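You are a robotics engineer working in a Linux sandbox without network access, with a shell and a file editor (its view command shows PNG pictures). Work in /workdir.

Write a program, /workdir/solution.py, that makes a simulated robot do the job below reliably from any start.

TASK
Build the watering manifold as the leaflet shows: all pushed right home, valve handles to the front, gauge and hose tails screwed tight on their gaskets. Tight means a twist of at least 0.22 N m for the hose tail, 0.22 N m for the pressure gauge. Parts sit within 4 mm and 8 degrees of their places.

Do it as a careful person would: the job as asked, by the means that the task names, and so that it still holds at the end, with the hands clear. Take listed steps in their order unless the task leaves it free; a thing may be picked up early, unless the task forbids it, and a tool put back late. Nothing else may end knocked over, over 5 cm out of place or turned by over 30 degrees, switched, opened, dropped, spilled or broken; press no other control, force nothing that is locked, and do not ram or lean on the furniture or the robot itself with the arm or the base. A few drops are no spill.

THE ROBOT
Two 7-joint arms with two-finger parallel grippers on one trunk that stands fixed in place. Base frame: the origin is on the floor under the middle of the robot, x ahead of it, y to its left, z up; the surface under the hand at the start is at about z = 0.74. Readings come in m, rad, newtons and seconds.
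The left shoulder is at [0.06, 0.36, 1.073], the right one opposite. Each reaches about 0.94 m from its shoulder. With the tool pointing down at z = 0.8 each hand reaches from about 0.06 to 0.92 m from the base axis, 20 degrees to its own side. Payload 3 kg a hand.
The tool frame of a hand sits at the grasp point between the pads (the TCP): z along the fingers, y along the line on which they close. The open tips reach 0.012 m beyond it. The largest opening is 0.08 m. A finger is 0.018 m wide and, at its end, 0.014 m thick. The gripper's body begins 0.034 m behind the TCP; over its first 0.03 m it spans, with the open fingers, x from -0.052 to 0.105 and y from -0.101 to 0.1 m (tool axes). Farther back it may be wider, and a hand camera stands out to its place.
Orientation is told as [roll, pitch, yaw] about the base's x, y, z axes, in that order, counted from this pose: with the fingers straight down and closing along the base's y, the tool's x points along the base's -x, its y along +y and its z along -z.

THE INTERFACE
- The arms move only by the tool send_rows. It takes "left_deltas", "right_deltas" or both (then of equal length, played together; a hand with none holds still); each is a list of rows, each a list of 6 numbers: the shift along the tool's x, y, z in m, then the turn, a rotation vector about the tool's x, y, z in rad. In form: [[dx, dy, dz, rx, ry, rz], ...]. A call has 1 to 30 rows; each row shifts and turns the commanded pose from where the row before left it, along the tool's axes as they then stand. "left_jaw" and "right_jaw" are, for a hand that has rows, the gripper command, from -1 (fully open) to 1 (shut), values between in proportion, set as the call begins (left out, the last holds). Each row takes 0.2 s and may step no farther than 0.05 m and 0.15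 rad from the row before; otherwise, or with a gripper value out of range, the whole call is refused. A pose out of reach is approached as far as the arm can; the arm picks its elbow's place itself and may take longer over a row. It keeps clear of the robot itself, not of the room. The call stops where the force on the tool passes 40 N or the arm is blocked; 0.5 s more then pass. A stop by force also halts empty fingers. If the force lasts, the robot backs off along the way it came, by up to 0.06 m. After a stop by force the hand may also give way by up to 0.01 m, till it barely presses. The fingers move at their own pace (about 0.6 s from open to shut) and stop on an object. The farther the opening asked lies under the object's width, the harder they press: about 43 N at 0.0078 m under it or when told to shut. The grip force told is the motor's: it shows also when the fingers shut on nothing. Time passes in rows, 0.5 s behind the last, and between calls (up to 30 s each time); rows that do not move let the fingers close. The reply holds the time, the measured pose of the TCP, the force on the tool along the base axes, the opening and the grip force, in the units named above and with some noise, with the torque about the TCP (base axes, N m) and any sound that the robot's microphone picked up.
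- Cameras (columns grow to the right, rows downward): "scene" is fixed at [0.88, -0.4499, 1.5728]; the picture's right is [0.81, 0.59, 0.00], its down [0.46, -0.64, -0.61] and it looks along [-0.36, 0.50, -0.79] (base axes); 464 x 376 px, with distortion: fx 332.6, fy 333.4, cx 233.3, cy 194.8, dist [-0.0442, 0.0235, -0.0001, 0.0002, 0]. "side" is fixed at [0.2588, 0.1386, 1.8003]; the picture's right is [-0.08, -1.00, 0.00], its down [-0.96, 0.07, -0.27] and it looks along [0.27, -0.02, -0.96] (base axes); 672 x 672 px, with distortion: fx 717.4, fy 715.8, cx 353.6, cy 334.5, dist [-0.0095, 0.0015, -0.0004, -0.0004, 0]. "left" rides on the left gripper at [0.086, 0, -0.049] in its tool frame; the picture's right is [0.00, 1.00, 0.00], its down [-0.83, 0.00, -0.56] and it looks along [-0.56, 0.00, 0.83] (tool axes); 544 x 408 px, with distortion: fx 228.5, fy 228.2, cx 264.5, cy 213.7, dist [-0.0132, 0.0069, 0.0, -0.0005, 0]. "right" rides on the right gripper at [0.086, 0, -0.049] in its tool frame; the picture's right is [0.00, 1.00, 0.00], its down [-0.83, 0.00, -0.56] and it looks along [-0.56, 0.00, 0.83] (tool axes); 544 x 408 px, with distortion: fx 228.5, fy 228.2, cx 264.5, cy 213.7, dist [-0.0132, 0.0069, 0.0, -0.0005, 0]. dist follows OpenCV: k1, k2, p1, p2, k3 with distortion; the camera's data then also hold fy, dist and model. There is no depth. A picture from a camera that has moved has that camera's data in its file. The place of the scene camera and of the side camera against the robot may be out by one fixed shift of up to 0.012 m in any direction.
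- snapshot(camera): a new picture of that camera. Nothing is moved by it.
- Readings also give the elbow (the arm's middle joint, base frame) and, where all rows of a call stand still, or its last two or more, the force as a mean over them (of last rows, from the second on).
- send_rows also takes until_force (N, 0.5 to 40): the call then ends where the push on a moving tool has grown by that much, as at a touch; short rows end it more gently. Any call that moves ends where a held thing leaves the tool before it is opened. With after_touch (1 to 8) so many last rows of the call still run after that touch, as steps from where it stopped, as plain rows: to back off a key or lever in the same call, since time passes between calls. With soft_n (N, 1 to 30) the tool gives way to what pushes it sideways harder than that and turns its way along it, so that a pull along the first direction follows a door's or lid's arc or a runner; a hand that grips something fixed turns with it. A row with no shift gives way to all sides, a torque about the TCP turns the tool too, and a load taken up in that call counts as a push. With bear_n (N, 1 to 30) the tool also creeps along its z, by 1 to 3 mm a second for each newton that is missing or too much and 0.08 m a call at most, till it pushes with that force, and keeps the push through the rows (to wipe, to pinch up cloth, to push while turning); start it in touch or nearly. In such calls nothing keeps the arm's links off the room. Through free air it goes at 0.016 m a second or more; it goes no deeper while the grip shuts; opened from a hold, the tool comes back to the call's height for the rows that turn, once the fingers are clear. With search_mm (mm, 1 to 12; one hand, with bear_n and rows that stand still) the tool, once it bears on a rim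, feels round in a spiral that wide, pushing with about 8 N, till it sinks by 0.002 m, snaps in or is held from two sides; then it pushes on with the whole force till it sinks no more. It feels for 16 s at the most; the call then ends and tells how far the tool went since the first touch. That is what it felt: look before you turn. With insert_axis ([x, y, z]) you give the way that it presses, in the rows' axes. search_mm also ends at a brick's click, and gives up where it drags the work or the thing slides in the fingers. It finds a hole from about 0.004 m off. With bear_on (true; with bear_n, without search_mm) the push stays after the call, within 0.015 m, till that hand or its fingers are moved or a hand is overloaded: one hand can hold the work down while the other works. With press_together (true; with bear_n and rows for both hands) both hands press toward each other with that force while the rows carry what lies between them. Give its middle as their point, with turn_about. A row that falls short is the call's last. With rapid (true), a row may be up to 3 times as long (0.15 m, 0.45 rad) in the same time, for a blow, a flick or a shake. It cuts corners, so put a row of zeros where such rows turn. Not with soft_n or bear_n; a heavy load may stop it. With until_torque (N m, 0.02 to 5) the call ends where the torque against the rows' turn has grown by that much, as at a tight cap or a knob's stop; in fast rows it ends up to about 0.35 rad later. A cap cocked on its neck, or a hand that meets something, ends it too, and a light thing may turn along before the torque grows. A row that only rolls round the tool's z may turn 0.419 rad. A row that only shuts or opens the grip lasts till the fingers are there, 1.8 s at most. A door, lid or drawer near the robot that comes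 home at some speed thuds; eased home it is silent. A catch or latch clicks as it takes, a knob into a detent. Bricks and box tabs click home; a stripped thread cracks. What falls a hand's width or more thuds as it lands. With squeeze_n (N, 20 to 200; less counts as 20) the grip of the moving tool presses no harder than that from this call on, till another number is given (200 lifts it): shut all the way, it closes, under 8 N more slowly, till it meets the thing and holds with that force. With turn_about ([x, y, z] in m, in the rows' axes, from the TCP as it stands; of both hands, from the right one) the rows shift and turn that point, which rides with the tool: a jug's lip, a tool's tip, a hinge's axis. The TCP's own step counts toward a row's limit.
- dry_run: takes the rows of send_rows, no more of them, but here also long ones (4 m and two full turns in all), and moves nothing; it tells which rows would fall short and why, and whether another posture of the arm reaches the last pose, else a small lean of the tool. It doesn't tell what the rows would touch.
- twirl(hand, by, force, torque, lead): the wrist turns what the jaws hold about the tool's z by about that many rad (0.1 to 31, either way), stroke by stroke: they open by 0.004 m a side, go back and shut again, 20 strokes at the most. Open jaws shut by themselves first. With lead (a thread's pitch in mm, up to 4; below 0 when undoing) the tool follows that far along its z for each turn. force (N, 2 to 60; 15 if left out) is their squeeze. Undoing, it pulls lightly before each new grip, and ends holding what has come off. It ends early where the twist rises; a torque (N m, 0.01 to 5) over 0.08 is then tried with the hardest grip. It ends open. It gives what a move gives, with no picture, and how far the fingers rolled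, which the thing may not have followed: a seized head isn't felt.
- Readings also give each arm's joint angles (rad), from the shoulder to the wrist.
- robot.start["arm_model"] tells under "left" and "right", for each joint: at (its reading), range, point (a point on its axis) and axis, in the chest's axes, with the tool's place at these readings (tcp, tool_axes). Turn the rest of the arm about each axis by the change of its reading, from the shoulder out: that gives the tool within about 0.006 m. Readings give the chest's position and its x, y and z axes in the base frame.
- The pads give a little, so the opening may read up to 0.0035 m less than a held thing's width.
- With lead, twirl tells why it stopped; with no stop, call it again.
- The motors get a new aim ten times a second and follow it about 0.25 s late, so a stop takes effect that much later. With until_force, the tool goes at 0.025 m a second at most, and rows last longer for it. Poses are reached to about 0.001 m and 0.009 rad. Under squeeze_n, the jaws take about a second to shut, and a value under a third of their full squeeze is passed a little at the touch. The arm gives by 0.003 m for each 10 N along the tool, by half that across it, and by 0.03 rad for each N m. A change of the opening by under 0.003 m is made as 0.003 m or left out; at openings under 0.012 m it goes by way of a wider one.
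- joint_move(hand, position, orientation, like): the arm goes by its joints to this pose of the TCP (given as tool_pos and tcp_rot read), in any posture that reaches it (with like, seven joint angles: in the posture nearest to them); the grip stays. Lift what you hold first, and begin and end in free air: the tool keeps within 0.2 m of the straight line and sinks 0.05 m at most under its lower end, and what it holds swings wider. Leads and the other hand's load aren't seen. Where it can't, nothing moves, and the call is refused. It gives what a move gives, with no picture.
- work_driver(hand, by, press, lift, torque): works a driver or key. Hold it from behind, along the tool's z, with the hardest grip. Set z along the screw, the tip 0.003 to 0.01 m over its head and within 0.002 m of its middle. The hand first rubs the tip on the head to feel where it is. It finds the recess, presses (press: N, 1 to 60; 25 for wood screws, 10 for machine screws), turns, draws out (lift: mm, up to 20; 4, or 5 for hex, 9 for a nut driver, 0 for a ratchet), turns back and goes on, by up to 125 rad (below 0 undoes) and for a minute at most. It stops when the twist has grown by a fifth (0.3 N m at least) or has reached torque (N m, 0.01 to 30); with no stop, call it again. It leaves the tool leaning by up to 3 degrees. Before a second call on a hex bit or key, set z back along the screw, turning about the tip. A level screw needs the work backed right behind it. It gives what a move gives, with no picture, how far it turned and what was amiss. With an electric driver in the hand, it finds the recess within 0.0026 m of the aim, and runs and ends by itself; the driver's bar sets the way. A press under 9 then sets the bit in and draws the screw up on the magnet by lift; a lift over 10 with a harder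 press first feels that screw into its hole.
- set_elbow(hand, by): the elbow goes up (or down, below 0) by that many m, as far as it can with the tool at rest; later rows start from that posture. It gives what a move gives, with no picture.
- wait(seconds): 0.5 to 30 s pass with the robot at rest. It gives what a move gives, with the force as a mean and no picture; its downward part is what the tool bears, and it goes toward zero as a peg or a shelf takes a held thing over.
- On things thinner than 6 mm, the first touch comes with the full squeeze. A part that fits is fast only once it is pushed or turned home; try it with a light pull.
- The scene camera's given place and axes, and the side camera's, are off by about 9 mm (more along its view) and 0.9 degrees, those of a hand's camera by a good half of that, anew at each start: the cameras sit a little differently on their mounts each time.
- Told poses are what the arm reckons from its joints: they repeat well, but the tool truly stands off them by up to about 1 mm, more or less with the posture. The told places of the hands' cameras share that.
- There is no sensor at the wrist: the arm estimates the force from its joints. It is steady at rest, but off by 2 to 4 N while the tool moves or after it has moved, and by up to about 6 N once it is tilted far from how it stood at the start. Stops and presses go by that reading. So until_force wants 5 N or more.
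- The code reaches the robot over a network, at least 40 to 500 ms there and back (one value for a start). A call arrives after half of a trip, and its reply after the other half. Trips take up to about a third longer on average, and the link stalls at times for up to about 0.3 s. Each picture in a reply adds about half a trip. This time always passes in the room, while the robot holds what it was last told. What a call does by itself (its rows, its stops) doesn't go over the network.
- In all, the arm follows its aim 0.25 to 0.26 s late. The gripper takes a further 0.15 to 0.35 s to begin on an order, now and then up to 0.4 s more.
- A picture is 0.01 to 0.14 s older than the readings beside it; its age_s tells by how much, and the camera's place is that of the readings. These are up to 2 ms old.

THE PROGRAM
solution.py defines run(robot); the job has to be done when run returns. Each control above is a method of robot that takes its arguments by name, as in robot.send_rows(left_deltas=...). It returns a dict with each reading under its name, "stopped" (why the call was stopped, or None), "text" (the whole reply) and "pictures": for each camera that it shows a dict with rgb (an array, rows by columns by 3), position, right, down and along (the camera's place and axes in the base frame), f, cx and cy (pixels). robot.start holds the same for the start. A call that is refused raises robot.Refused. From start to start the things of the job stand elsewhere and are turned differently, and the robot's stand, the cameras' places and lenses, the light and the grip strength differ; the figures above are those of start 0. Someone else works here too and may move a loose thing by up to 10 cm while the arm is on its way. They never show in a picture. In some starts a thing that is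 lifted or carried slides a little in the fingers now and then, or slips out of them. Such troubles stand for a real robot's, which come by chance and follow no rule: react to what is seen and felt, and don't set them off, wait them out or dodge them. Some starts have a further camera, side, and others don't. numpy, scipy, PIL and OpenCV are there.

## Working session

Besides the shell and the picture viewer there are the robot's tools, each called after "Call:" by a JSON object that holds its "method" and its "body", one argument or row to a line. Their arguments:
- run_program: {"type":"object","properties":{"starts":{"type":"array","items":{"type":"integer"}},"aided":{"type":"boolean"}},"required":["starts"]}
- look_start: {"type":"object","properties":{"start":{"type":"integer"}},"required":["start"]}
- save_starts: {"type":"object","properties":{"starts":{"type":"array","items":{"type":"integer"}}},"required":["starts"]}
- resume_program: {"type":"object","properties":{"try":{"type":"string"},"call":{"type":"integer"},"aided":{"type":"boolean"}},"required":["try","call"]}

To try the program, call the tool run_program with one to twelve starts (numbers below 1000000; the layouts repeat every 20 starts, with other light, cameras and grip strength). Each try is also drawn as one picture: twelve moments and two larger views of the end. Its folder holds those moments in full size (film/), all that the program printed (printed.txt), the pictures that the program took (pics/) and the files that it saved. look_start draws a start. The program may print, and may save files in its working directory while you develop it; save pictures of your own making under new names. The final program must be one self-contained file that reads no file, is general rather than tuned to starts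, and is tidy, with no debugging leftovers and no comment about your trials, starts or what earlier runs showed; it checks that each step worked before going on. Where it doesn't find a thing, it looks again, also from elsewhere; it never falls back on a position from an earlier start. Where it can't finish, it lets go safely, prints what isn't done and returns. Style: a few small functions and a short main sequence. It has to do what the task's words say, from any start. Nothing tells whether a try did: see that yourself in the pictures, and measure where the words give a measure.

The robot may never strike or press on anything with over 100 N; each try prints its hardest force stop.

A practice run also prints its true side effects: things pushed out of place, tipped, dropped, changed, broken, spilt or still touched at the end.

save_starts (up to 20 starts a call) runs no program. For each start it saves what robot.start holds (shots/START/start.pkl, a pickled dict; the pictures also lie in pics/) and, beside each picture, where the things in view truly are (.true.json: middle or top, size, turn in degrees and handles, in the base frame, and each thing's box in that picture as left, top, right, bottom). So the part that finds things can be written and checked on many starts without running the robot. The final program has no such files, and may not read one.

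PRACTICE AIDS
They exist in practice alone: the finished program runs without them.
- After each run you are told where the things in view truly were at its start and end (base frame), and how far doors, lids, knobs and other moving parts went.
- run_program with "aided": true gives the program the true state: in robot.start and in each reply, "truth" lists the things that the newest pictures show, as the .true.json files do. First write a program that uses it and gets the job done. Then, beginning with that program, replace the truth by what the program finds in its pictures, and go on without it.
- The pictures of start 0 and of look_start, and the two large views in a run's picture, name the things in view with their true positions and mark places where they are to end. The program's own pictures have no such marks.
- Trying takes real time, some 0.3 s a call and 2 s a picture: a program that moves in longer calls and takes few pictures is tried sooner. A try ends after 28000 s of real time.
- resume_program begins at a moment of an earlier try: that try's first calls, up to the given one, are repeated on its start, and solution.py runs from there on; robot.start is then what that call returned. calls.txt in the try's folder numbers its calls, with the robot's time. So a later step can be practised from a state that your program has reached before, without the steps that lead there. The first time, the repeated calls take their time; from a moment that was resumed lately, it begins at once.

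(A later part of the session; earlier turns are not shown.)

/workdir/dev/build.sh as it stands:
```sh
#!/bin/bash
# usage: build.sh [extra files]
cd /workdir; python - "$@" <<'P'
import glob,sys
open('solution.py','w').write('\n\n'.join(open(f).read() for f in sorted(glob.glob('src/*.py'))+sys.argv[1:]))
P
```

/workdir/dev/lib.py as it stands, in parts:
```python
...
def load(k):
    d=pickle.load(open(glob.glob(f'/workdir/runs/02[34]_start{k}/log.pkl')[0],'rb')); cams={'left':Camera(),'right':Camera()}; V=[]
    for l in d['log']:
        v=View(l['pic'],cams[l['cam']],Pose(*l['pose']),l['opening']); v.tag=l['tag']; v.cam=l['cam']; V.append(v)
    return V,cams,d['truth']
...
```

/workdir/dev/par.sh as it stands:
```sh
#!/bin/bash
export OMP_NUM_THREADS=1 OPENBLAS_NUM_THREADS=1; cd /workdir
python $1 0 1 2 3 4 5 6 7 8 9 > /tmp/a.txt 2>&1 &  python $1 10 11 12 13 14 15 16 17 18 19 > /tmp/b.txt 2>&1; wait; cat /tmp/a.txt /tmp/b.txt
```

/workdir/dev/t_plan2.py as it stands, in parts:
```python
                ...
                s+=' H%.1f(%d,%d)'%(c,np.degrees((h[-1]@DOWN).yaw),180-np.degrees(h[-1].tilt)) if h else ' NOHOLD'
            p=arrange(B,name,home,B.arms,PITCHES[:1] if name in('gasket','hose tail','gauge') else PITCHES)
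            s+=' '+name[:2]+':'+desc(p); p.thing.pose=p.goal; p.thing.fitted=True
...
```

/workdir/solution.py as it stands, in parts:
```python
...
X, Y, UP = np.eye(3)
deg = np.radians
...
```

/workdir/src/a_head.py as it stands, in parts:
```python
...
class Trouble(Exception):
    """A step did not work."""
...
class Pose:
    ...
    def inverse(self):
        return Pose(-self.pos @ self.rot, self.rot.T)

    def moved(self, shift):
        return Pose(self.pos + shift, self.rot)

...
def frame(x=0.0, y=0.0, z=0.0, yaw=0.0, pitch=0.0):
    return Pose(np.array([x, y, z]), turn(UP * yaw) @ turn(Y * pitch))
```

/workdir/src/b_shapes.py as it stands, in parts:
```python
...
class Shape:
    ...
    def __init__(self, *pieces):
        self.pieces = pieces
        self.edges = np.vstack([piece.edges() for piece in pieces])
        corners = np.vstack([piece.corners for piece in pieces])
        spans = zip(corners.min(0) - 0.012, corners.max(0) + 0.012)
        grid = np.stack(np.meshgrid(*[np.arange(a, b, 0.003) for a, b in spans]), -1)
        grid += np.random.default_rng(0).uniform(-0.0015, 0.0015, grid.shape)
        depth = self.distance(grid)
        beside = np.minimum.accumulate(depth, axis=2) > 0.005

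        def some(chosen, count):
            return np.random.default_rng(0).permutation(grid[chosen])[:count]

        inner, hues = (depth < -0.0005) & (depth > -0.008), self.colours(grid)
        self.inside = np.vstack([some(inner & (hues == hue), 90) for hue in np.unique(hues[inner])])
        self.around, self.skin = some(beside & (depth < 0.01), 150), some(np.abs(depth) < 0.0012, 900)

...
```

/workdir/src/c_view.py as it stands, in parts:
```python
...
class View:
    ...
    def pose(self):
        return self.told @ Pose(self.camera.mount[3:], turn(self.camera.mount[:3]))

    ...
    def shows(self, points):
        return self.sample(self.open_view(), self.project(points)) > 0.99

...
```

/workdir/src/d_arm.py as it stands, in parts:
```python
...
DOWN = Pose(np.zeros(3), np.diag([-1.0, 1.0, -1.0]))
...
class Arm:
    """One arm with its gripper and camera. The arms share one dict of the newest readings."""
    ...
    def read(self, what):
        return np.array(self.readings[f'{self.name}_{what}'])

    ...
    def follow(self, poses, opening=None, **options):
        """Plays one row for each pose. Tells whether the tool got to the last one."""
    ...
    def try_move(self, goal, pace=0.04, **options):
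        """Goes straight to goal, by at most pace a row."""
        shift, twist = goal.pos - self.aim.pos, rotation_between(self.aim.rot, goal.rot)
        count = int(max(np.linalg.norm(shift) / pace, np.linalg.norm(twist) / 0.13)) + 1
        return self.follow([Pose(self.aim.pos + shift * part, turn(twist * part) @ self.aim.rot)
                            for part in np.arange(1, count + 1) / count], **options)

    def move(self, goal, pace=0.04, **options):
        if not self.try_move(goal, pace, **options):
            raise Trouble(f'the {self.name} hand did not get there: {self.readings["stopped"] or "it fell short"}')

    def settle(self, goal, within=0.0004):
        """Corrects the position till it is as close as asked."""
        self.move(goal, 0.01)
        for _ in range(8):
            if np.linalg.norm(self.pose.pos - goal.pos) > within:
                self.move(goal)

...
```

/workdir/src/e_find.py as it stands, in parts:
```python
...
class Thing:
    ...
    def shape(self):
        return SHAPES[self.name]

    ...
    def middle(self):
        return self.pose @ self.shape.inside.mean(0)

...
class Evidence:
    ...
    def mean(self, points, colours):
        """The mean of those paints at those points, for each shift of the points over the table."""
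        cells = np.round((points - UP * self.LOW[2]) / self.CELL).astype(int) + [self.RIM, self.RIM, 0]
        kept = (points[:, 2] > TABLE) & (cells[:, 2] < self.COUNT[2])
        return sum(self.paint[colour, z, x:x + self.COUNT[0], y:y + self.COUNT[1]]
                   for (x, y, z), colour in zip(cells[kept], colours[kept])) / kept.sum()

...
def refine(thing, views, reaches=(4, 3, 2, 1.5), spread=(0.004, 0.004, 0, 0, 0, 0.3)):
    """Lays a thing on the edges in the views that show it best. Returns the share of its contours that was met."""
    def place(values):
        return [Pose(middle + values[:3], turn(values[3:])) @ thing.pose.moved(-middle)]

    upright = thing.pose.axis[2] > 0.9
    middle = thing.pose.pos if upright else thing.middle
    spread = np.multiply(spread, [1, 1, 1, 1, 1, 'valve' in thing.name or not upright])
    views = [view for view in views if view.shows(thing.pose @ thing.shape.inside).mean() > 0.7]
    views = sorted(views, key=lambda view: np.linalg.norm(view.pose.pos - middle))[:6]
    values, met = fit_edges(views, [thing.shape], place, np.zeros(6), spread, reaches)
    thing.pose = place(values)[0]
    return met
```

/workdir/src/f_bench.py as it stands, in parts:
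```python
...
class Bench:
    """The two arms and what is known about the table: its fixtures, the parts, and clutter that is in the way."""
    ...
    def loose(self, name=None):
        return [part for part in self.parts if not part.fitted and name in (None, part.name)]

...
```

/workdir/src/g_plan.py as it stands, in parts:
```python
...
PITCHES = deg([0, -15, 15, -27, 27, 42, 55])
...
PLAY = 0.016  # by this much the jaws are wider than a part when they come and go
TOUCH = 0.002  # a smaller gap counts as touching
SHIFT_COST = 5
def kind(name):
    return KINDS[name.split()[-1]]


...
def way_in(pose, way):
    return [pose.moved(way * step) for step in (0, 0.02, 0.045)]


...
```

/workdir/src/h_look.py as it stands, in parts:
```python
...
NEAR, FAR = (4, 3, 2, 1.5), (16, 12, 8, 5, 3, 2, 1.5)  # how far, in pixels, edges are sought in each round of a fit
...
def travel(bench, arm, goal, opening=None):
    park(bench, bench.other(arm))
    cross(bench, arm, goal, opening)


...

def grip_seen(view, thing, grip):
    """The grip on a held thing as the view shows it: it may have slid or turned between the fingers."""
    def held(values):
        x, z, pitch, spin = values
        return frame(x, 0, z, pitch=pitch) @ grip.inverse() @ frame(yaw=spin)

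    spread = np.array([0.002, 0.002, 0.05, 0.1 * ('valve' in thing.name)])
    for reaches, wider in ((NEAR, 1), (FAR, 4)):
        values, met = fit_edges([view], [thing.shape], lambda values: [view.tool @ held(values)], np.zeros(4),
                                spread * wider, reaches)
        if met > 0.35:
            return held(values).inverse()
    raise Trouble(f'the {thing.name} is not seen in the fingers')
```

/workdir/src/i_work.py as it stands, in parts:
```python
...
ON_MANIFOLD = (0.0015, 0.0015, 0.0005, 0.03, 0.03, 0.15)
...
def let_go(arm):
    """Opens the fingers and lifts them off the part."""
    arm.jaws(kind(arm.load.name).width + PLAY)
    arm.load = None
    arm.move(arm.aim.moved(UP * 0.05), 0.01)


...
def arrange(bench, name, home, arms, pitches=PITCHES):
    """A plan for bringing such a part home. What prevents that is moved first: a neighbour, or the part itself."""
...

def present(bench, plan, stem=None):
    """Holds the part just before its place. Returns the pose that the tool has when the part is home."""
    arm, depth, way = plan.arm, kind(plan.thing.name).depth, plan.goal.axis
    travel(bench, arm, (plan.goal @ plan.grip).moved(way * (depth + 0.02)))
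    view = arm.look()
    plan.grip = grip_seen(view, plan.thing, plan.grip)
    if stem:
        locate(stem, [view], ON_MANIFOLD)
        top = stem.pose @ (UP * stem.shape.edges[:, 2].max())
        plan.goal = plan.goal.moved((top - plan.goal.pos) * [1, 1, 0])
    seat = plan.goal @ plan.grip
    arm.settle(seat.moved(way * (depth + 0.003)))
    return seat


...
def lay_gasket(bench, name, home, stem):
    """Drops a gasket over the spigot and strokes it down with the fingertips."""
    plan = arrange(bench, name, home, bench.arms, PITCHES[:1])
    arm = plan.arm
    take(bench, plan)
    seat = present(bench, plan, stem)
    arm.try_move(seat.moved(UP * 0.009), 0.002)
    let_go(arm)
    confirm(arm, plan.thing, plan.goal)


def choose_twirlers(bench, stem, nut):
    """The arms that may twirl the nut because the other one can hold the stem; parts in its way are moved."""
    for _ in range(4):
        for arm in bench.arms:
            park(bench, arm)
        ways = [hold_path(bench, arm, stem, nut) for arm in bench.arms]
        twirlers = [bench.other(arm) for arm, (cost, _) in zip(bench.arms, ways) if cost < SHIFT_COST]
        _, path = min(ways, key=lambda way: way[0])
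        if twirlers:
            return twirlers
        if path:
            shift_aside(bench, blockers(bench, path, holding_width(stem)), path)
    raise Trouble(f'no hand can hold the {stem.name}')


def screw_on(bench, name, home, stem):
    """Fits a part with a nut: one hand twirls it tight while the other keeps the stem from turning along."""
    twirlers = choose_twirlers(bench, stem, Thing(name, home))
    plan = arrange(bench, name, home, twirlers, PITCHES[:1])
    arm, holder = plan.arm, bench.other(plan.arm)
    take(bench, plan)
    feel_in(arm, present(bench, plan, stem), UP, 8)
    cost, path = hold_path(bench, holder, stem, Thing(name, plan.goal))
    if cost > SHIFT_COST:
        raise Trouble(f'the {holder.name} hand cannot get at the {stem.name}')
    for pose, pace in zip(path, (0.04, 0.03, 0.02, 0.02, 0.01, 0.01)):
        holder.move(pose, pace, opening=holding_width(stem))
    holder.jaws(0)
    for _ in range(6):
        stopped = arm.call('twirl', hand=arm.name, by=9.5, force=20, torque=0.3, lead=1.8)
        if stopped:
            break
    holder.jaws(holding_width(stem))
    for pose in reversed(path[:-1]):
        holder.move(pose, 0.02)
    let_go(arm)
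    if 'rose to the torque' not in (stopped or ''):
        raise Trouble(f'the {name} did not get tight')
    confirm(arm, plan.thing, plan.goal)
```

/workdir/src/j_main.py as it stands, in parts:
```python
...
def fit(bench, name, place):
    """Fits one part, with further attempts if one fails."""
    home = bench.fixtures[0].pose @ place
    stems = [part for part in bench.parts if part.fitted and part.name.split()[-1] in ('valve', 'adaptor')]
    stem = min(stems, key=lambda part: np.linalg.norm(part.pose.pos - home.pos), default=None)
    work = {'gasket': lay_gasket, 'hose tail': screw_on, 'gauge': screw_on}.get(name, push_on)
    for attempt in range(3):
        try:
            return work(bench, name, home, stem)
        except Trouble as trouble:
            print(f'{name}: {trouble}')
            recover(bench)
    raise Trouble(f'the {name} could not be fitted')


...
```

```bash
cd /workdir; ls runs/023_start0 runs/023_start0/pics | head -20; df -h . | tail -1; du -sh runs; python - <<'E'
s=open('src/b_shapes.py').read()
s=s.replace("some(np.abs(depth) < 0.0012, 900)","some((depth < 0.0002) & (depth > -0.002), 1500)")
open('src/b_shapes.py','w').write(s)
s=open('src/g_plan.py').read()
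s=s.replace('''    return [pose.moved(way * step) for step in (0, 0.02, 0.045)]''','''    """The poses on the way to a pose, the last first: from above, and then against that way."""
    return [pose.moved(way * out + UP * up) for out, up in ((0, 0), (0.02, 0), (0.045, 0), (0.045, 0.04), (0.045, 0.08))]''')
s=s.replace("TOUCH = 0.002 ","TOUCH = 0.0022 ")
open('src/g_plan.py','w').write(s)
s=open('src/i_work.py').read()
s=s.replace("plan = arrange(bench, name, home, bench.arms, PITCHES[:1])","plan = arrange(bench, name, home, bench.arms, deg([0, -10, 10]))")
open('src/i_work.py','w').write(s)
s=open('dev/t_plan2.py').read()
s=s.replace("PITCHES[:1] if name in('gasket','hose tail','gauge')","deg([0,-10,10]) if name=='gasket' else PITCHES[:1] if name in('hose tail','gauge')")
open('dev/t_plan2.py','w').write(s)
E
cat > dev/hook.py <<'E'
import pickle,sys,time,traceback
np.set_printoptions(precision=1,suppress=True,linewidth=220)
LOG=[]; G={'truth':None,'bench':None,'verbose':True}
def P(*a): print('%4.0f'%(G['bench'].arms[0].readings['t'] if G['bench'] else 0),'#%d'%G.get('calls',0),*a)
def caller(n=2): return sys._getframe(n).f_code.co_name
def rv(r): return np.degrees(Rotation.from_matrix(r).as_rotvec())
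TN={'riser':'white riser','red valve':'red outlet valve','blue valve':'blue outlet valve','yellow valve':'yellow outlet valve','adaptor':'threaded adaptor','stop end':'grey stop end','hose tail':'hose tail','gasket':'black gasket','gauge':'pressure gauge'}
def true(name,near):
    T=[t for t in G['truth'] or [] if t['name']==TN[name]]
    if not T: return ''
    t=min(T,key=lambda t:np.linalg.norm(np.array(t['centre'])-near)); return 'true %s y%d t%d'%(t['centre'],t['yaw'],t['tilt'])
class Spy:
    def __init__(s,r): s.r=r; s.start=r.start; s.Refused=r.Refused
    def __getattr__(s,n):
        def f(**k):
            r=getattr(s.r,n)(**k); G['calls']=G.get('calls',0)+1
            if n=='snapshot': G['truth']=r.get('truth')
            elif n!='dry_run' and (r.get('stopped') or n!='send_rows' or 'search_mm' in k or r.get('sound') or 'microphone' in r['text'] or 'heard' in r['text']):
                h=k.get('hand') or ('left' if 'left_deltas' in k else 'right')
                P('   ',n,h,np.array(r[h+'_tool_pos'])*1000,'F',r[h+'_wrist_force'],'w',r[h+'_width'],(r.get('stopped') or '').replace('; the commanded pose is now the measured one','')[:150],{a:b for a,b in r.items() if not a.startswith(('left_','right_','chest','text','truth','pictures','stopped','stops so')) and a!='t'} or '')
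            return r
        return f
_look=Arm.look
def look(s):
    v=_look(s); ok,png=cv2.imencode('.png',v.picture['rgb'])
    v.index=len(LOG); LOG.append(dict(tag=caller(),cam=s.name,pic={k:x for k,x in v.picture.items() if k!='rgb'},png=png,pose=(v.tool.pos,v.tool.rot),opening=v.opening,mount=s.camera.mount,green=s.camera.green,truth=G['truth'],fits=[])); return v
Arm.look=look
_fit=fit_edges
def fit_edges(*a,**k):
    r=_fit(*a,**k); G['met']=r[1]; return r
_locate=locate
def locate(thing,views,spread):
    p=thing.pose; who=caller()
    try: _locate(thing,views,spread)
    finally:
        q=thing.pose; LOG[views[0].index]['fits'].append((thing.name,q.pos,q.rot))
        P('  v%d'%views[0].index,who,thing.name,'met %.2f'%G['met'],q.pos*1000,'d',(q.pos-p.pos)*1000,rv(q.rot@p.rot.T),true(thing.name,thing.middle))
_gs=grip_seen
def grip_seen(view,thing,grip):
    g=grip
    try: g=_gs(view,thing,grip); return g
    finally:
        q=view.tool@g.inverse(); p=view.tool@grip.inverse(); LOG[view.index]['fits'].append((thing.name,q.pos,q.rot))
        P('  v%d'%view.index,'held',thing.name,'met %.2f'%G['met'],q.pos*1000,'d',(q.pos-p.pos)*1000,rv(q.rot@p.rot.T),true(thing.name,q.pos))
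_take=take
def take(bench,plan):
    a=plan.thing.pose@plan.grip; b=plan.goal@plan.grip
    P(caller(),plan.thing.name,plan.arm.name,'cost %.1f'%plan.cost,'tilts %d %d'%(180-np.degrees(a.tilt),180-np.degrees(b.tilt)),'yaws %d %d'%(np.degrees((a@DOWN).yaw),np.degrees((b@DOWN).yaw)),plan.thing.pose.pos*1000,'->',plan.goal.pos*1000)
    _take(bench,plan); P('    held w %.4f f %.1f'%(plan.arm.read('width'),plan.arm.read('grip_force')))
_cal=calibrate
def calibrate(arm,views,things):
    m=_cal(arm,views,things); P('cal',arm.name,len(views),'met %.2f'%m,arm.camera.mount*1000,things[0].pose.pos*1000); return m
_survey=survey
def survey(bench):
    G['bench']=bench; _survey(bench); P('survey',len(bench.parts),[p.name for p in bench.loose() if p.pose.tilt>0.3])
_fit1=fit
def fit(bench,name,place):
    pickle.dump(state(bench),open('state%02d.pkl'%sum(p.fitted for p in bench.parts),'wb')); P('STEP',sum(p.fitted for p in bench.parts),name)
    _fit1(bench,name,place)
def state(b):
    return dict(calls=G['calls'],fix=[(t.name,t.pose.pos,t.pose.rot) for t in b.fixtures],parts=[(t.name,t.pose.pos,t.pose.rot,t.fitted) for t in b.parts],clutter=b.clutter,spots=b.spots,cams=[(a.camera.mount,a.camera.green) for a in b.arms],model=b.arms[0].readings['arm_model'])
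def restore(robot,path):
    d=pickle.load(open(path,'rb')); robot.start.setdefault('arm_model',d['model']); b=Bench(robot); G['bench']=b; G['calls']=d['calls']
    b.fixtures=[Thing(n,Pose(p,r)) for n,p,r in d['fix']]; b.parts=[Thing(n,Pose(p,r),f) for n,p,r,f in d['parts']]; b.clutter,b.spots=d['clutter'],d['spots']; b.surveys=1
    for a,(m,g) in zip(b.arms,d['cams']): a.camera.mount,a.camera.green=m,g
    return b
main=run
def run(robot):
    t0=time.time()
    try: main(Spy(robot))
    except Exception: print(traceback.format_exc())
    finally: pickle.dump(LOG,open('log.pkl','wb')); P('END real %.0f'%(time.time()-t0))
E
dev/par.sh dev/t_plan2.py | grep TROUB; dev/build.sh dev/hook.py
```

```text
runs/023_start0:
calls.txt
film
film.png
log.pkl
pics
printed.txt
solution.py

runs/023_start0/pics:
000_left.json
000_left.png
000_right.json
000_right.png
000_scene.json
000_scene.png
000_side.json
000_side.png
005_left.json
005_left.png
/dev/vda        252G  2.9G   79G   4% /
1.4G	runs
```

Call:
{"method": "run_program", "body": {
  "starts": [0],
  "aided": true
}}

```text
start 0: the program ran to its end; ended at 496 s after 321 calls; force stops 0; side effects: none; picture: runs/027_start0/film.png
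truly, at the start (base frame, m): white riser middle [0.524, 0.283, 0.775], turned 79.0 degrees; red outlet valve middle [0.756, 0.37, 0.778], turned -83.0 degrees; black gasket middle [0.516, 0.181, 0.761], turned -94.0 degrees; white riser middle [0.669, 0.391, 0.775], turned -35.0 degrees; blue outlet valve middle [0.533, 0.436, 0.778], turned -83.0 degrees; black gasket middle [0.512, 0.116, 0.761], turned -94.0 degrees; white riser middle [0.672, 0.279, 0.775], turned 74.0 degrees; yellow outlet valve middle [0.404, 0.283, 0.778], turned -81.0 degrees; black gasket middle [0.507, 0.051, 0.761], turned -94.0 degrees; white riser middle [0.492, 0.377, 0.775], turned -22.0 degrees; threaded adaptor middle [0.702, -0.305, 0.765], turned -90.0 degrees; black gasket middle [0.502, -0.014, 0.761], turned -94.0 degrees; grey stop end middle [0.461, -0.094, 0.754], turned 76.0 degrees; hose tail middle [0.392, 0.045, 0.761], turned -66.0 degrees; hose tail middle [0.528, -0.115, 0.761], turned -66.0 degrees; hose tail middle [0.396, -0.062, 0.761], turned -96.0 degrees
truly, at the end (base frame, m): white riser middle [0.618, 0.053, 0.83], turned 77.0 degrees; red outlet valve middle [0.607, 0.243, 0.879], turned -91.0 degrees; black gasket middle [0.516, 0.181, 0.761], turned -94.0 degrees; white riser middle [0.618, 0.243, 0.83], turned -64.0 degrees; blue outlet valve middle [0.607, 0.148, 0.879], turned -91.0 degrees; black gasket middle [0.512, 0.116, 0.761], turned -94.0 degrees; white riser middle [0.618, -0.043, 0.83], turned 45.0 degrees; yellow outlet valve middle [0.607, 0.053, 0.879], turned -91.0 degrees; black gasket middle [0.507, 0.051, 0.761], turned -94.0 degrees; white riser middle [0.618, 0.147, 0.83], turned -52.0 degrees; threaded adaptor middle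 [0.618, -0.043, 0.866], turned -60.0 degrees; black gasket middle [0.502, -0.014, 0.761], turned -94.0 degrees; grey stop end middle [0.618, -0.108, 0.776], turned 0.0 degrees; hose tail middle [0.392, 0.045, 0.761], turned -66.0 degrees; hose tail middle [0.528, -0.115, 0.761], turned -66.0 degrees; hose tail middle [0.42, -0.282, 0.761], turned -141.0 degrees
alve met 0.58 [617.8 242.2 841.7] d [-0.9  0.6  0.7] [0.1 0.1 0.1] true [0.607, 0.243, 0.879] y-91 t0
 292 #191 STEP 6 blue valve
 292 #191 push_on blue valve left cost 0.5 tilts 0 0 yaws -23 -30 [544.4 436.9 740. ] -> [618.4 146.6 841. ]
 297 #195   v39 take blue valve met 0.57 [544.  436.9 740. ] d [-0.4 -0.   0. ] [ 0.   0.  -0.2] true [0.533, 0.436, 0.778] y-83 t0
 304 #199     held w 0.0397 f 42.7
 309 #203   v40 held blue valve met 0.43 [618.3 146.3 885.9] d [-0.   0.   0.4] [0.  0.1 0.8] true [0.607, 0.146, 0.924] y-90 t0
 312 #206     send_rows left [618.7 147.  890.8] F [0.5, 0.5, -0.5] w 0.0397 stopped in row 8 (left hand): the force on the tool changed by as much as was asked; the commanded pose now lies on the row's line, as far along as th {"left joints allow a turn about the tool's z of": [4.014, -2.269]}
 317 #209   v41 confirm blue valve met 0.55 [618.  146.9 841.9] d [-0.4  0.3  0.9] [-0.2 -0.2 -0.8] true [0.607, 0.148, 0.879] y-91 t0
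 317 #209 STEP 7 yellow valve
 317 #209 push_on yellow valve right cost 0.6 tilts 0 0 yaws 38 29 [415.1 284.2 740. ] -> [618.   51.6 841. ]
 331 #215   v42 take yellow valve met 0.56 [414.8 285.1 740. ] d [-0.4  0.9  0. ] [ 0.   0.  -0.7] true [0.404, 0.283, 0.778] y-81 t0
 338 #219     held w 0.0400 f 43.3
 344 #223   v43 held yellow valve met 0.40 [618.9  52.6 884.7] d [ 1.8  1.  -0.8] [-0.3  0.5  1.9] true [0.606, 0.052, 0.924] y-89 t0
 345 #226     send_rows right [616.1  50.5 913.7] F [1.8, 1.3, -2.0] w 0.04 stopped in row 4 (right hand): the force on the tool changed by as much as was asked; the commanded pose now lies on the row's line, as far along as t {"right joints allow a turn about the tool's z of": [1.92, -4.363]}
 353 #230   v44 confirm yellow valve met 0.56 [618.7  53.4 840.6] d [ 0.7  1.8 -0.4] [-0.4  0.2  0.6] true [0.607, 0.053, 0.879] y-91 t0
 353 #230 STEP 8 adaptor
 353 #230 push_on adaptor right cost 0.3 tilts 0 0 yaws 15 44 [ 702.1 -305.   740. ] -> [617.6 -43.4 841. ]
 359 #234   v45 take adaptor met 0.61 [ 702.3 -305.1  740. ] d [ 0.3 -0.1  0. ] [0. 0. 0.] true [0.702, -0.305, 0.765] y-90 t0
 366 #238     held w 0.0381 f 42.7
 372 #242   v46 held adaptor met 0.31 [617.5 -43.3 884. ] d [0. 0. 0.] [0. 0. 0.] true [0.617, -0.043, 0.909] y-60 t0
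adaptor: the adaptor is not seen in the fingers
 410 #268 survey 16 []
adaptor: no adaptor is in sight
 449 #294 survey 16 []
adaptor: no adaptor is in sight
 488 #320 survey 16 []
not done: the adaptor could not be fitted
 496 #321 END real 388
```

```bash
cd /workdir; cut -c1-230 runs/027_start0/printed.txt | sed 's/stopped in row.*force on the tool changed.*/UNTIL/' | head -64
```

```text
  47 #32 cal right 5 met 0.73 [  4.4   7.5  -2.2   4.3  -2.5 -11.7] [617.8 101.1 740. ]
  71 #43 cal left 5 met 0.76 [ 1.3  2.6  6.1 -0.3  3.9  4.3] [618.2  99.1 740. ]
  71 #43 survey 17 []
  71 #43 STEP 0 stop end
  71 #43 shift_aside hose tail left cost 0.3 tilts 0 0 yaws -45 -90 [395.9 -62.4 740. ] -> [ 419.3 -282.   741. ]
  88 #46   v20 take hose tail met 0.82 [396.6 -62.9 740. ] d [ 0.7 -0.5  0. ] [0. 0. 0.] true [0.396, -0.062, 0.761] y-96 t0
  94 #50     held w 0.0347 f 42.8
 104 #56 push_on stop end right cost 2.1 tilts 54 37 yaws 150 79 [462.2 -94.5 740. ] -> [617.4 -94.9 776. ]
 121 #62   v21 take stop end met 0.43 [461.8 -93.  740. ] d [-0.4  1.5  0. ] [0. 0. 0.] true [0.461, -0.094, 0.754] y76 t0
 128 #66     held w 0.0322 f 42.5
 135 #70   v22 held stop end met 0.45 [ 617.7 -137.7  779. ] d [ 0.9 -1.4  3.4] [13.3 -0.  -3.6] true [0.616, -0.15, 0.775] y0 t90
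 139 #75     send_rows right [ 617.4 -140.8  777.6] F [0.5, 0.4, -2.1] w 0.0322 UNTIL
 140 #76     send_rows right [ 619.2 -115.5  778.4] F [0.3, -0.5, -1.0] w 0.0322 stopped in row 2 (right hand): it sank and bears again, or is held from two sides {"right joints allow a turn about the tool's z of": [3.84, -2.793],
 147 #77     send_rows right [ 619.2 -115.4  778.4] F [0.3, 0.5, -0.7] w 0.0322 UNTIL
 152 #80   v23 confirm stop end met 0.70 [618.1 -94.3 777. ] d [0.7 0.5 1. ] [ 3.1 -0.  -0. ] true [0.618, -0.108, 0.776] y0 t90
 152 #80 STEP 1 riser
 152 #80 push_on riser left cost 0.3 tilts 0 0 yaws 15 -15 [669.  389.8 740. ] -> [618.8 241.6 795. ]
 163 #84   v24 take riser met 0.90 [668.9 390.4 740. ] d [-0.1  0.6  0. ] [0. 0. 0.] true [0.669, 0.391, 0.775] y-35 t0
 169 #88     held w 0.0257 f 43.6
 173 #92   v25 held riser met 0.39 [620.2 240.9 841.9] d [ 1.4 -0.4 -0.5] [-0.2 -0.9  0. ] true [0.618, 0.241, 0.877] y-65 t0
 180 #100     send_rows left [618.5 242.1 852.1] F [0.5, 0.8, 1.1] w 0.0257 UNTIL
 185 #103   v26 confirm riser met 0.67 [618.2 241.9 794.6] d [-0.5  0.3 -0.4] [ 0.   0.2 -0. ] true [0.618, 0.242, 0.83] y-65 t0
 185 #103 STEP 2 riser
 185 #103 push_on riser left cost 0.3 tilts 0 0 yaws 15 -15 [492.4 377.  740. ] -> [618.4 146.6 795. ]
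 187 #105   v27 take riser met 0.88 [492.  376.9 740. ] d [-0.4 -0.1  0. ] [0. 0. 0.] true [0.492, 0.377, 0.775] y-22 t0
 194 #109     held w 0.0257 f 42.7
 198 #113   v28 held riser met 0.69 [620.4 145.6 842.8] d [ 2.2 -0.6 -0.9] [-0.1 -0.4 -0. ] true [0.619, 0.146, 0.878] y-52 t0
 208 #124     send_rows left [617.7 147.1 852.9] F [0.3, 1.2, 1.6] w 0.0257 UNTIL
 213 #127   v29 confirm riser met 0.55 [618.6 146.7 795.5] d [0.2 0.1 0.5] [-0.3 -0.7  0. ] true [0.618, 0.148, 0.83] y-52 t0
 213 #127 STEP 3 riser
 213 #127 push_on riser left cost 0.4 tilts 0 0 yaws -30 -30 [522.7 283.4 740. ] -> [618.   51.6 795. ]
 216 #130   v30 take riser met 0.97 [523.8 283.1 740. ] d [ 1.1 -0.3  0. ] [0. 0. 0.] true [0.524, 0.283, 0.775] y79 t0
 222 #134     held w 0.0257 f 43.3
 227 #138   v31 held riser met 0.71 [618.9  50.3 843. ] d [ 1.3 -0.8 -0.8] [-0.1 -0.2  0. ] true [0.618, 0.052, 0.879] y79 t0
 233 #147     send_rows left [617.1  52.4 863.5] F [0.0, -1.1, -1.2] w 0.0257 UNTIL
 235 #148     send_rows left [617.5  52.3 853.7] F [-0.4, -0.4, 0.9] w 0.0257 UNTIL
 241 #151   v32 confirm riser met 0.73 [618.2  51.8 794.8] d [ 0.2  0.1 -0.2] [-0.1 -0.   0. ] true [0.618, 0.053, 0.83] y79 t0
 241 #151 STEP 4 riser
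 241 #151 push_on riser left cost 0.4 tilts 0 0 yaws 0 -30 [670.7 279.  740. ] -> [617.6 -43.4 795. ]
 244 #154   v33 take riser met 0.87 [672.2 278.6 740. ] d [ 1.5 -0.5  0. ] [0. 0. 0.] true [0.672, 0.279, 0.775] y74 t0
 251 #158     held w 0.0257 f 42.8
 256 #162   v34 held riser met 0.73 [619.  -44.2 841.7] d [ 0.9 -0.5 -0.5] [-0. -0.  0.] true [0.618, -0.043, 0.877] y44 t0
 263 #170     send_rows left [617.4 -42.9 853.2] F [0.9, 0.6, 0.7] w 0.0257 UNTIL
 268 #173   v35 confirm riser met 0.72 [617.9 -43.1 794.8] d [ 0.3  0.3 -0.2] [-0. -0. -0.] true [0.618, -0.042, 0.83] y44 t0
 268 #173 STEP 5 red valve
 268 #173 push_on red valve left cost 0.4 tilts 0 0 yaws -8 -15 [767.2 370.  740. ] -> [618.8 241.6 841. ]
 272 #175   v36 take red valve met 0.62 [767.2 370.8 740. ] d [0.  0.9 0. ] [0.  0.  0.7] true [0.756, 0.37, 0.778] y-83 t0
 279 #179     held w 0.0409 f 43.2
 283 #183   v37 held red valve met 0.43 [618.7 241.7 886.7] d [ 0.  -0.   0.7] [-0.1 -0.4 -0.1] true [0.608, 0.243, 0.924] y-91 t0
 287 #188     send_rows left [619.4 242.3 890.9] F [-0.6, -0.1, 1.0] w 0.0409 UNTIL
 292 #191   v38 confirm red valve met 0.58 [617.8 242.2 841.7] d [-0.9  0.6  0.7] [0.1 0.1 0.1] true [0.607, 0.243, 0.879] y-91 t0
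 292 #191 STEP 6 blue valve
 292 #191 push_on blue valve left cost 0.5 tilts 0 0 yaws -23 -30 [544.4 436.9 740. ] -> [618.4 146.6 841. ]
 297 #195   v39 take blue valve met 0.57 [544.  436.9 740. ] d [-0.4 -0.   0. ] [ 0.   0.  -0.2] true [0.533, 0.436, 0.778] y-83 t0
 304 #199     held w 0.0397 f 42.7
 309 #203   v40 held blue valve met 0.43 [618.3 146.3 885.9] d [-0.   0.   0.4] [0.  0.1 0.8] true [0.607, 0.146, 0.924] y-90 t0
 312 #206     send_rows left [618.7 147.  890.8] F [0.5, 0.5, -0.5] w 0.0397 UNTIL
 317 #209   v41 confirm blue valve met 0.55 [618.  146.9 841.9] d [-0.4  0.3  0.9] [-0.2 -0.2 -0.8] true [0.607, 0.148, 0.879] y-91 t0
 317 #209 STEP 7 yellow valve
 317 #209 push_on yellow valve right cost 0.6 tilts 0 0 yaws 38 29 [415.1 284.2 740. ] -> [618.   51.6 841. ]
 331 #215   v42 take yellow valve met 0.56 [414.8 285.1 740. ] d [-0.4  0.9  0. ] [ 0.   0.  -0.7] true [0.404, 0.283, 0.778] y-81 t0
 338 #219     held w 0.0400 f 43.3
 344 #223   v43 held yellow valve met 0.40 [618.9  52.6 884.7] d [ 1.8  1.  -0.8] [-0.3  0.5  1.9] true [0.606, 0.052, 0.924] y-89 t0
 345 #226     send_rows right [616.1  50.5 913.7] F [1.8, 1.3, -2.0] w 0.04 UNTIL
```

```bash
cd /workdir; python - <<'E'
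s=open('src/h_look.py').read()
old=s[s.index("def grip_seen"):]
new='''def grip_seen(view, thing, grip):
    """The grip on a held thing: as it was, unless the view clearly shows that the thing has slid or turned."""
    def held(values):
        x, z, pitch, spin = values
        return frame(x, 0, z, pitch=pitch) @ grip.inverse() @ frame(yaw=spin)

    spread = np.array([0.002, 0.002, 0.04, 0.1 * ('valve' in thing.name)])
    (near, kept), (far, met) = [fit_edges([view], [thing.shape], lambda values: [view.tool @ held(values)], np.zeros(4),
                                          spread * wider, reaches) for reaches, wider in ((NEAR, 1), (FAR, 4))]
    return held(far).inverse() if met > max(kept + 0.12, 0.35) else held(near * (np.hypot(*near[:2]) > 0.003)).inverse()
'''
s=s.replace(old,new)
open('src/h_look.py','w').write(s)
s=open('src/i_work.py').read()
old=s[s.index("def present"):s.index("def choose_twirlers")]
new='''def present(bench, plan, stem):
    """Holds the part just before the stem that takes it. Returns the pose that the tool has when the part is home."""
    arm, depth, way = plan.arm, kind(plan.thing.name).depth, plan.goal.axis
    travel(bench, arm, (plan.goal @ plan.grip).moved(way * (depth + 0.025)))
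    view = arm.look()
    plan.grip = grip_seen(view, plan.thing, plan.grip)
    plan.goal = plan.goal.moved(misplacement(stem, plan.goal, [view]))
    seat = plan.goal @ plan.grip
    arm.settle(seat.moved(way * (depth + 0.003)))
    return seat


def misplacement(stem, home, views):
    """How far sideways from home the views show the mouth of the stem."""
    mouth, spread = home @ (UP * 0.01), ON_MANIFOLD
    if stem.name == 'manifold':
        stem, spread, own = replace(stem), (0.0015, 0.0015, 0.0005, 0, 0, 0), stem.pose.inverse() @ mouth
    else:
        own = UP * (mouth - stem.pose.pos)[2]
    locate(stem, views, spread)
    shift = stem.pose @ own - mouth
    return shift - home.axis * (shift @ home.axis)


def feel_in(arm, seat, way, slack, force):
    """Slides the part on; if it is stopped more than slack from its seat, it feels round for the opening."""
    arm.try_move(seat.moved(way * 0.002), 0.004, until_force=7)
    if (arm.pose.pos - seat.pos) @ way > slack:
        arm.follow([arm.aim] * 2, bear_n=force, search_mm=5, insert_axis=(-way @ arm.aim.rot).tolist())


def confirm(arm, thing, home):
    """Looks whether the part sits in its place, and if so counts it as fitted."""
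    thing.pose = home
    locate(thing, [arm.look()], ON_MANIFOLD)
    if np.linalg.norm(thing.pose.pos - home.pos) > 0.004:
        raise Trouble(f'the {thing.name} is not in its place')
    thing.fitted = True


def push_on(bench, name, home, stem):
    """Fits a part that is pushed home."""
    plan = arrange(bench, name, home, bench.arms)
    arm, way = plan.arm, home.axis
    take(bench, plan)
    for _ in range(2):
        seat = present(bench, plan, stem)
        feel_in(arm, seat, way, 0.008, 20)
        arm.try_move(seat.moved(-way * 0.02), 0.002, until_force=25)
        if (arm.pose.pos - seat.pos) @ way < 0.004:
            let_go(arm)
            return confirm(arm, plan.thing, plan.goal)
        arm.move(arm.aim.moved(way * 0.03), 0.005)
    raise Trouble(f'the {name} does not go home')


def lay_gasket(bench, name, home, stem):
    """Drops a gasket over the spigot and strokes it down with the fingertips."""
    plan = arrange(bench, name, home, bench.arms, deg([0, -10, 10]))
    arm = plan.arm
    take(bench, plan)
    seat = present(bench, plan, stem)
    arm.try_move(seat.moved(UP * 0.008), 0.002)
    let_go(arm)
    confirm(arm, plan.thing, plan.goal)


'''
s=s.replace(old,new)
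s=s.replace("feel_in(arm, present(bench, plan, stem), UP, 8)","feel_in(arm, present(bench, plan, stem), UP, 0.0095, 8)")
open('src/i_work.py','w').write(s)
s=open('src/j_main.py').read()
old=s[s.index("    stems = ["):s.index("    work = ")]
new='''    stems = [part for part in bench.parts if part.fitted and part.name != 'gasket'
             and np.linalg.norm((part.pose.pos - home.pos)[:2]) < 0.02]
    stem = max(stems, key=lambda part: part.pose.pos[2], default=bench.fixtures[0])
'''
s=s.replace(old,new)
open('src/j_main.py','w').write(s)
s=open('src/e_find.py').read()
s=s.replace("    views = [view for view in views if view.shows(thing.pose @ thing.shape.inside).mean() > 0.7]\n    views = sorted(views, key=lambda view: np.linalg.norm(view.pose.pos - middle))[:6]\n",
"    views = sorted(views, key=lambda view: np.linalg.norm(view.pose.pos - middle) + (not view.shows(thing.middle[None])[0]))[:6]\n")
open('src/e_find.py','w').write(s)
s=open('dev/hook.py').read()
s=s.replace('''    g=grip
    try: g=_gs(view,thing,grip); return g
''','''    g=grip; G['fits']=[]
    try: g=_gs(view,thing,grip); return g
''').replace("r=_fit(*a,**k); G['met']=r[1]; return r","r=_fit(*a,**k); G['met']=r[1]; G.setdefault('fits',[]).append(r); return r")
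s=s.replace("""'held',thing.name,'met %.2f'%G['met'],q.pos*1000,'d',(q.pos-p.pos)*1000,rv(q.rot@p.rot.T),true""","""'held',thing.name,*['%s %.2f'%(v*[1000,1000,57,57],m) for v,m in G['fits']],q.pos*1000,'USED' if np.abs(q.pos-p.pos).max()>1e-6 else '',true""")
s=s.replace("""(r.get('stopped') or '').replace('; the commanded pose is now the measured one','')[:150]""","""short(r.get('stopped') or '')""").replace("'stopped','stops so'","'stopped','stops so','left joints','right joints'")
s=s.replace("class Spy:","def short(t): return 'UNTIL' if 'changed by as much as was asked' in t else t.replace('; the commanded pose is now the measured one','')[:150]\nclass Spy:")
open('dev/hook.py','w').write(s)
E
cat > dev/resume.sh <<'E'
#!/bin/bash
# usage: resume.sh run_dir step [last]
cd /workdir; python - "$@" <<'P'
import sys,pickle
d,k=sys.argv[1],int(sys.argv[2]); last=int(sys.argv[3]) if len(sys.argv)>3 else 17
s=pickle.load(open(f'{d}/state{k:02d}.pkl','rb')); print('resume at call',s['calls'])
open('/tmp/res.py','w').write(f'''
def main(robot):
    bench=restore(robot,'/workdir/{d}/state{k:02d}.pkl')
    for name,place in LEAFLET[{k}:{last}]: fit(bench,name,place)
    pickle.dump(state(bench),open('state{last:02d}.pkl','wb'))
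''')
P
dev/build.sh dev/hook.py /tmp/res.py
E
chmod +x dev/resume.sh; dev/resume.sh runs/027_start0 8; sed -n 228,232p runs/027_start0/calls.txt; tail -2 runs/027_start0/calls.txt
```

```text
resume at call 230
228 350.9 s send_rows
229 352.6 s send_rows
230 352.7 s snapshot
231 353.7 s send_rows
232 357.4 s send_rows
320 488.5 s snapshot
321 496.2 s send_rows
```

Call:
{"method": "resume_program", "body": {
  "try": "runs/027_start0",
  "call": 230,
  "aided": true
}}

```text
start 0: the program ran to its end; ended at 1302 s after 362 calls; force stops 0; side effects: none; picture: runs/028_start0/film.png
truly, at the start (base frame, m): white riser middle [0.524, 0.283, 0.775], turned 79.0 degrees; red outlet valve middle [0.756, 0.37, 0.778], turned -83.0 degrees; black gasket middle [0.516, 0.181, 0.761], turned -94.0 degrees; white riser middle [0.669, 0.391, 0.775], turned -35.0 degrees; blue outlet valve middle [0.533, 0.436, 0.778], turned -83.0 degrees; black gasket middle [0.512, 0.116, 0.761], turned -94.0 degrees; white riser middle [0.672, 0.279, 0.775], turned 74.0 degrees; yellow outlet valve middle [0.404, 0.283, 0.778], turned -81.0 degrees; black gasket middle [0.507, 0.051, 0.761], turned -94.0 degrees; white riser middle [0.492, 0.377, 0.775], turned -22.0 degrees; threaded adaptor middle [0.702, -0.305, 0.765], turned -90.0 degrees; black gasket middle [0.502, -0.014, 0.761], turned -94.0 degrees; grey stop end middle [0.461, -0.094, 0.754], turned 76.0 degrees; hose tail middle [0.392, 0.045, 0.761], turned -66.0 degrees; hose tail middle [0.528, -0.115, 0.761], turned -66.0 degrees; hose tail middle [0.396, -0.062, 0.761], turned -96.0 degrees
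truly, at the end (base frame, m): white riser middle [0.618, 0.053, 0.83], turned 75.0 degrees; red outlet valve middle [0.607, 0.242, 0.879], turned -90.0 degrees; black gasket middle [0.618, 0.147, 0.905], turned -101.0 degrees; white riser middle [0.618, 0.242, 0.83], turned -60.0 degrees; blue outlet valve middle [0.607, 0.147, 0.879], turned -90.0 degrees; black gasket middle [0.618, -0.043, 0.879], turned -44.0 degrees; white riser middle [0.618, -0.043, 0.83], turned 45.0 degrees; yellow outlet valve middle [0.607, 0.053, 0.879], turned -91.0 degrees; black gasket middle [0.618, 0.242, 0.905], turned -83.0 degrees; white riser middle [0.618, 0.147, 0.83], turned -45.0 degrees; threaded adaptor middle [0.618, -0.043, 0.866], turned -73.0 degrees; black gasket middle [0.618, 0.053, 0.905], turned -79.0 degrees; grey stop end middle [0.618, -0.108, 0.776], turned 0.0 degrees; hose tail middle [0.618, 0.242, 0.928], turned -48.0 degrees; hose tail middle [0.618, 0.053, 0.928], turned -62.0 degrees; hose tail middle [0.618, 0.147, 0.928], turned -52.0 degrees
t the wrist rose to the torque asked for {'fingers rolled': 5.76, 'strokes': 4}
 947 #501   v20 confirm hose tail met 0.80 [617.7 146.9 906.6] d [-0.3  0.3  0.1] [0.7 0.2 0. ] true [0.618, 0.147, 0.928] y-52 t0
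 947 #501 STEP 15 hose tail
 957 #506 screw_on hose tail right cost 0.7 tilts 0 0 yaws 45 44 [ 527.7 -116.3  740. ] -> [618.   51.6 906.5]
 962 #509   v21 take hose tail met 0.84 [ 528.3 -114.6  740. ] d [0.6 1.7 0. ] [0. 0. 0.] true [0.528, -0.115, 0.761] y-66 t0
 969 #513     held w 0.0347 f 42.7
 974 #517   v22 held hose tail [ 1.  -0.8 -0.4  0. ] 0.44 [ 1.  -0.8 -0.4  0. ] 0.44 [618.7  51.6 942.2]  true [0.618, 0.051, 0.964] y-67 t0
 974 #517   v22 misplacement yellow valve met 0.61 [619.8  53.5 839.4] d [ 1.4 -0.2 -0.9] [-0.2 -1.2 -0.4] true [0.607, 0.053, 0.879] y-91 t0
 979 #523     send_rows right [619.6  54.  932.4] F [0.4, 2.4, 1.7] w 0.0344 UNTIL 
 992 #532     twirl right [619.7  53.5 930.1] F [-0.4, 1.4, -0.5] w 0.053  {'fingers rolled': 9.495, 'strokes': 5}
1033 #533     twirl right [619.3  53.6 928.3] F [1.0, 1.7, -1.2] w 0.0539  {'fingers rolled': 9.495, 'strokes': 5}
1076 #534     twirl right [619.8  53.9 927.1] F [1.1, 2.8, -0.9] w 0.0533 the twist at the wrist rose to the torque asked for {'fingers rolled': 5.952, 'strokes': 5}
1127 #543   v23 confirm hose tail met 0.88 [618.5  53.3 906.8] d [-0.6 -0.8  0.3] [-0.3 -0.7  0. ] true [0.618, 0.053, 0.928] y-62 t0
1127 #543 STEP 16 gauge
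1136 #550 screw_on gauge left cost 0.3 tilts 0 0 yaws -45 -30 [ 523.2 -200.1  740. ] -> [617.6 -43.4 880.5]
1144 #553   v24 take gauge met 0.89 [ 524.3 -200.4  740. ] d [ 1.1 -0.3  0. ] [0. 0. 0.] 
1151 #557     held w 0.0477 f 42.9
1155 #561   v25 held gauge [-0.7  0.3  1.   0. ] 0.60 [-0.8  0.3  1.1  0. ] 0.62 [617.2 -43.7 916.6]  
1155 #561   v25 misplacement adaptor met 0.51 [618.4 -42.5 841.3] d [-0.3 -1.6  0.6] [ 0.5 -0.1 -0. ] true [0.618, -0.042, 0.866] y-60 t0
1161 #569     send_rows left [618.8 -42.9 933.8] F [-0.5, 1.3, -0.5] w 0.0477 UNTIL 
1176 #581     twirl left [618.9 -43.2 931.3] F [0.2, 0.2, 0.0] w 0.0732  {'fingers rolled': 9.495, 'strokes': 4}
1209 #582     twirl left [619.6 -41.5 928.9] F [-0.7, 1.0, -1.2] w 0.0728  {'fingers rolled': 9.495, 'strokes': 4}
1252 #583     twirl left [618.7 -41.8 927.5] F [-0.1, -0.7, -0.8] w 0.0732 the twist at the wrist rose to the torque asked for {'fingers rolled': 6.091, 'strokes': 4}
1302 #592   v26 confirm gauge met 0.88 [618.  -43.3 880.9] d [-0.3 -0.5  0.4] [0. 0. 0.] 
1302 #592 END real 1272
```

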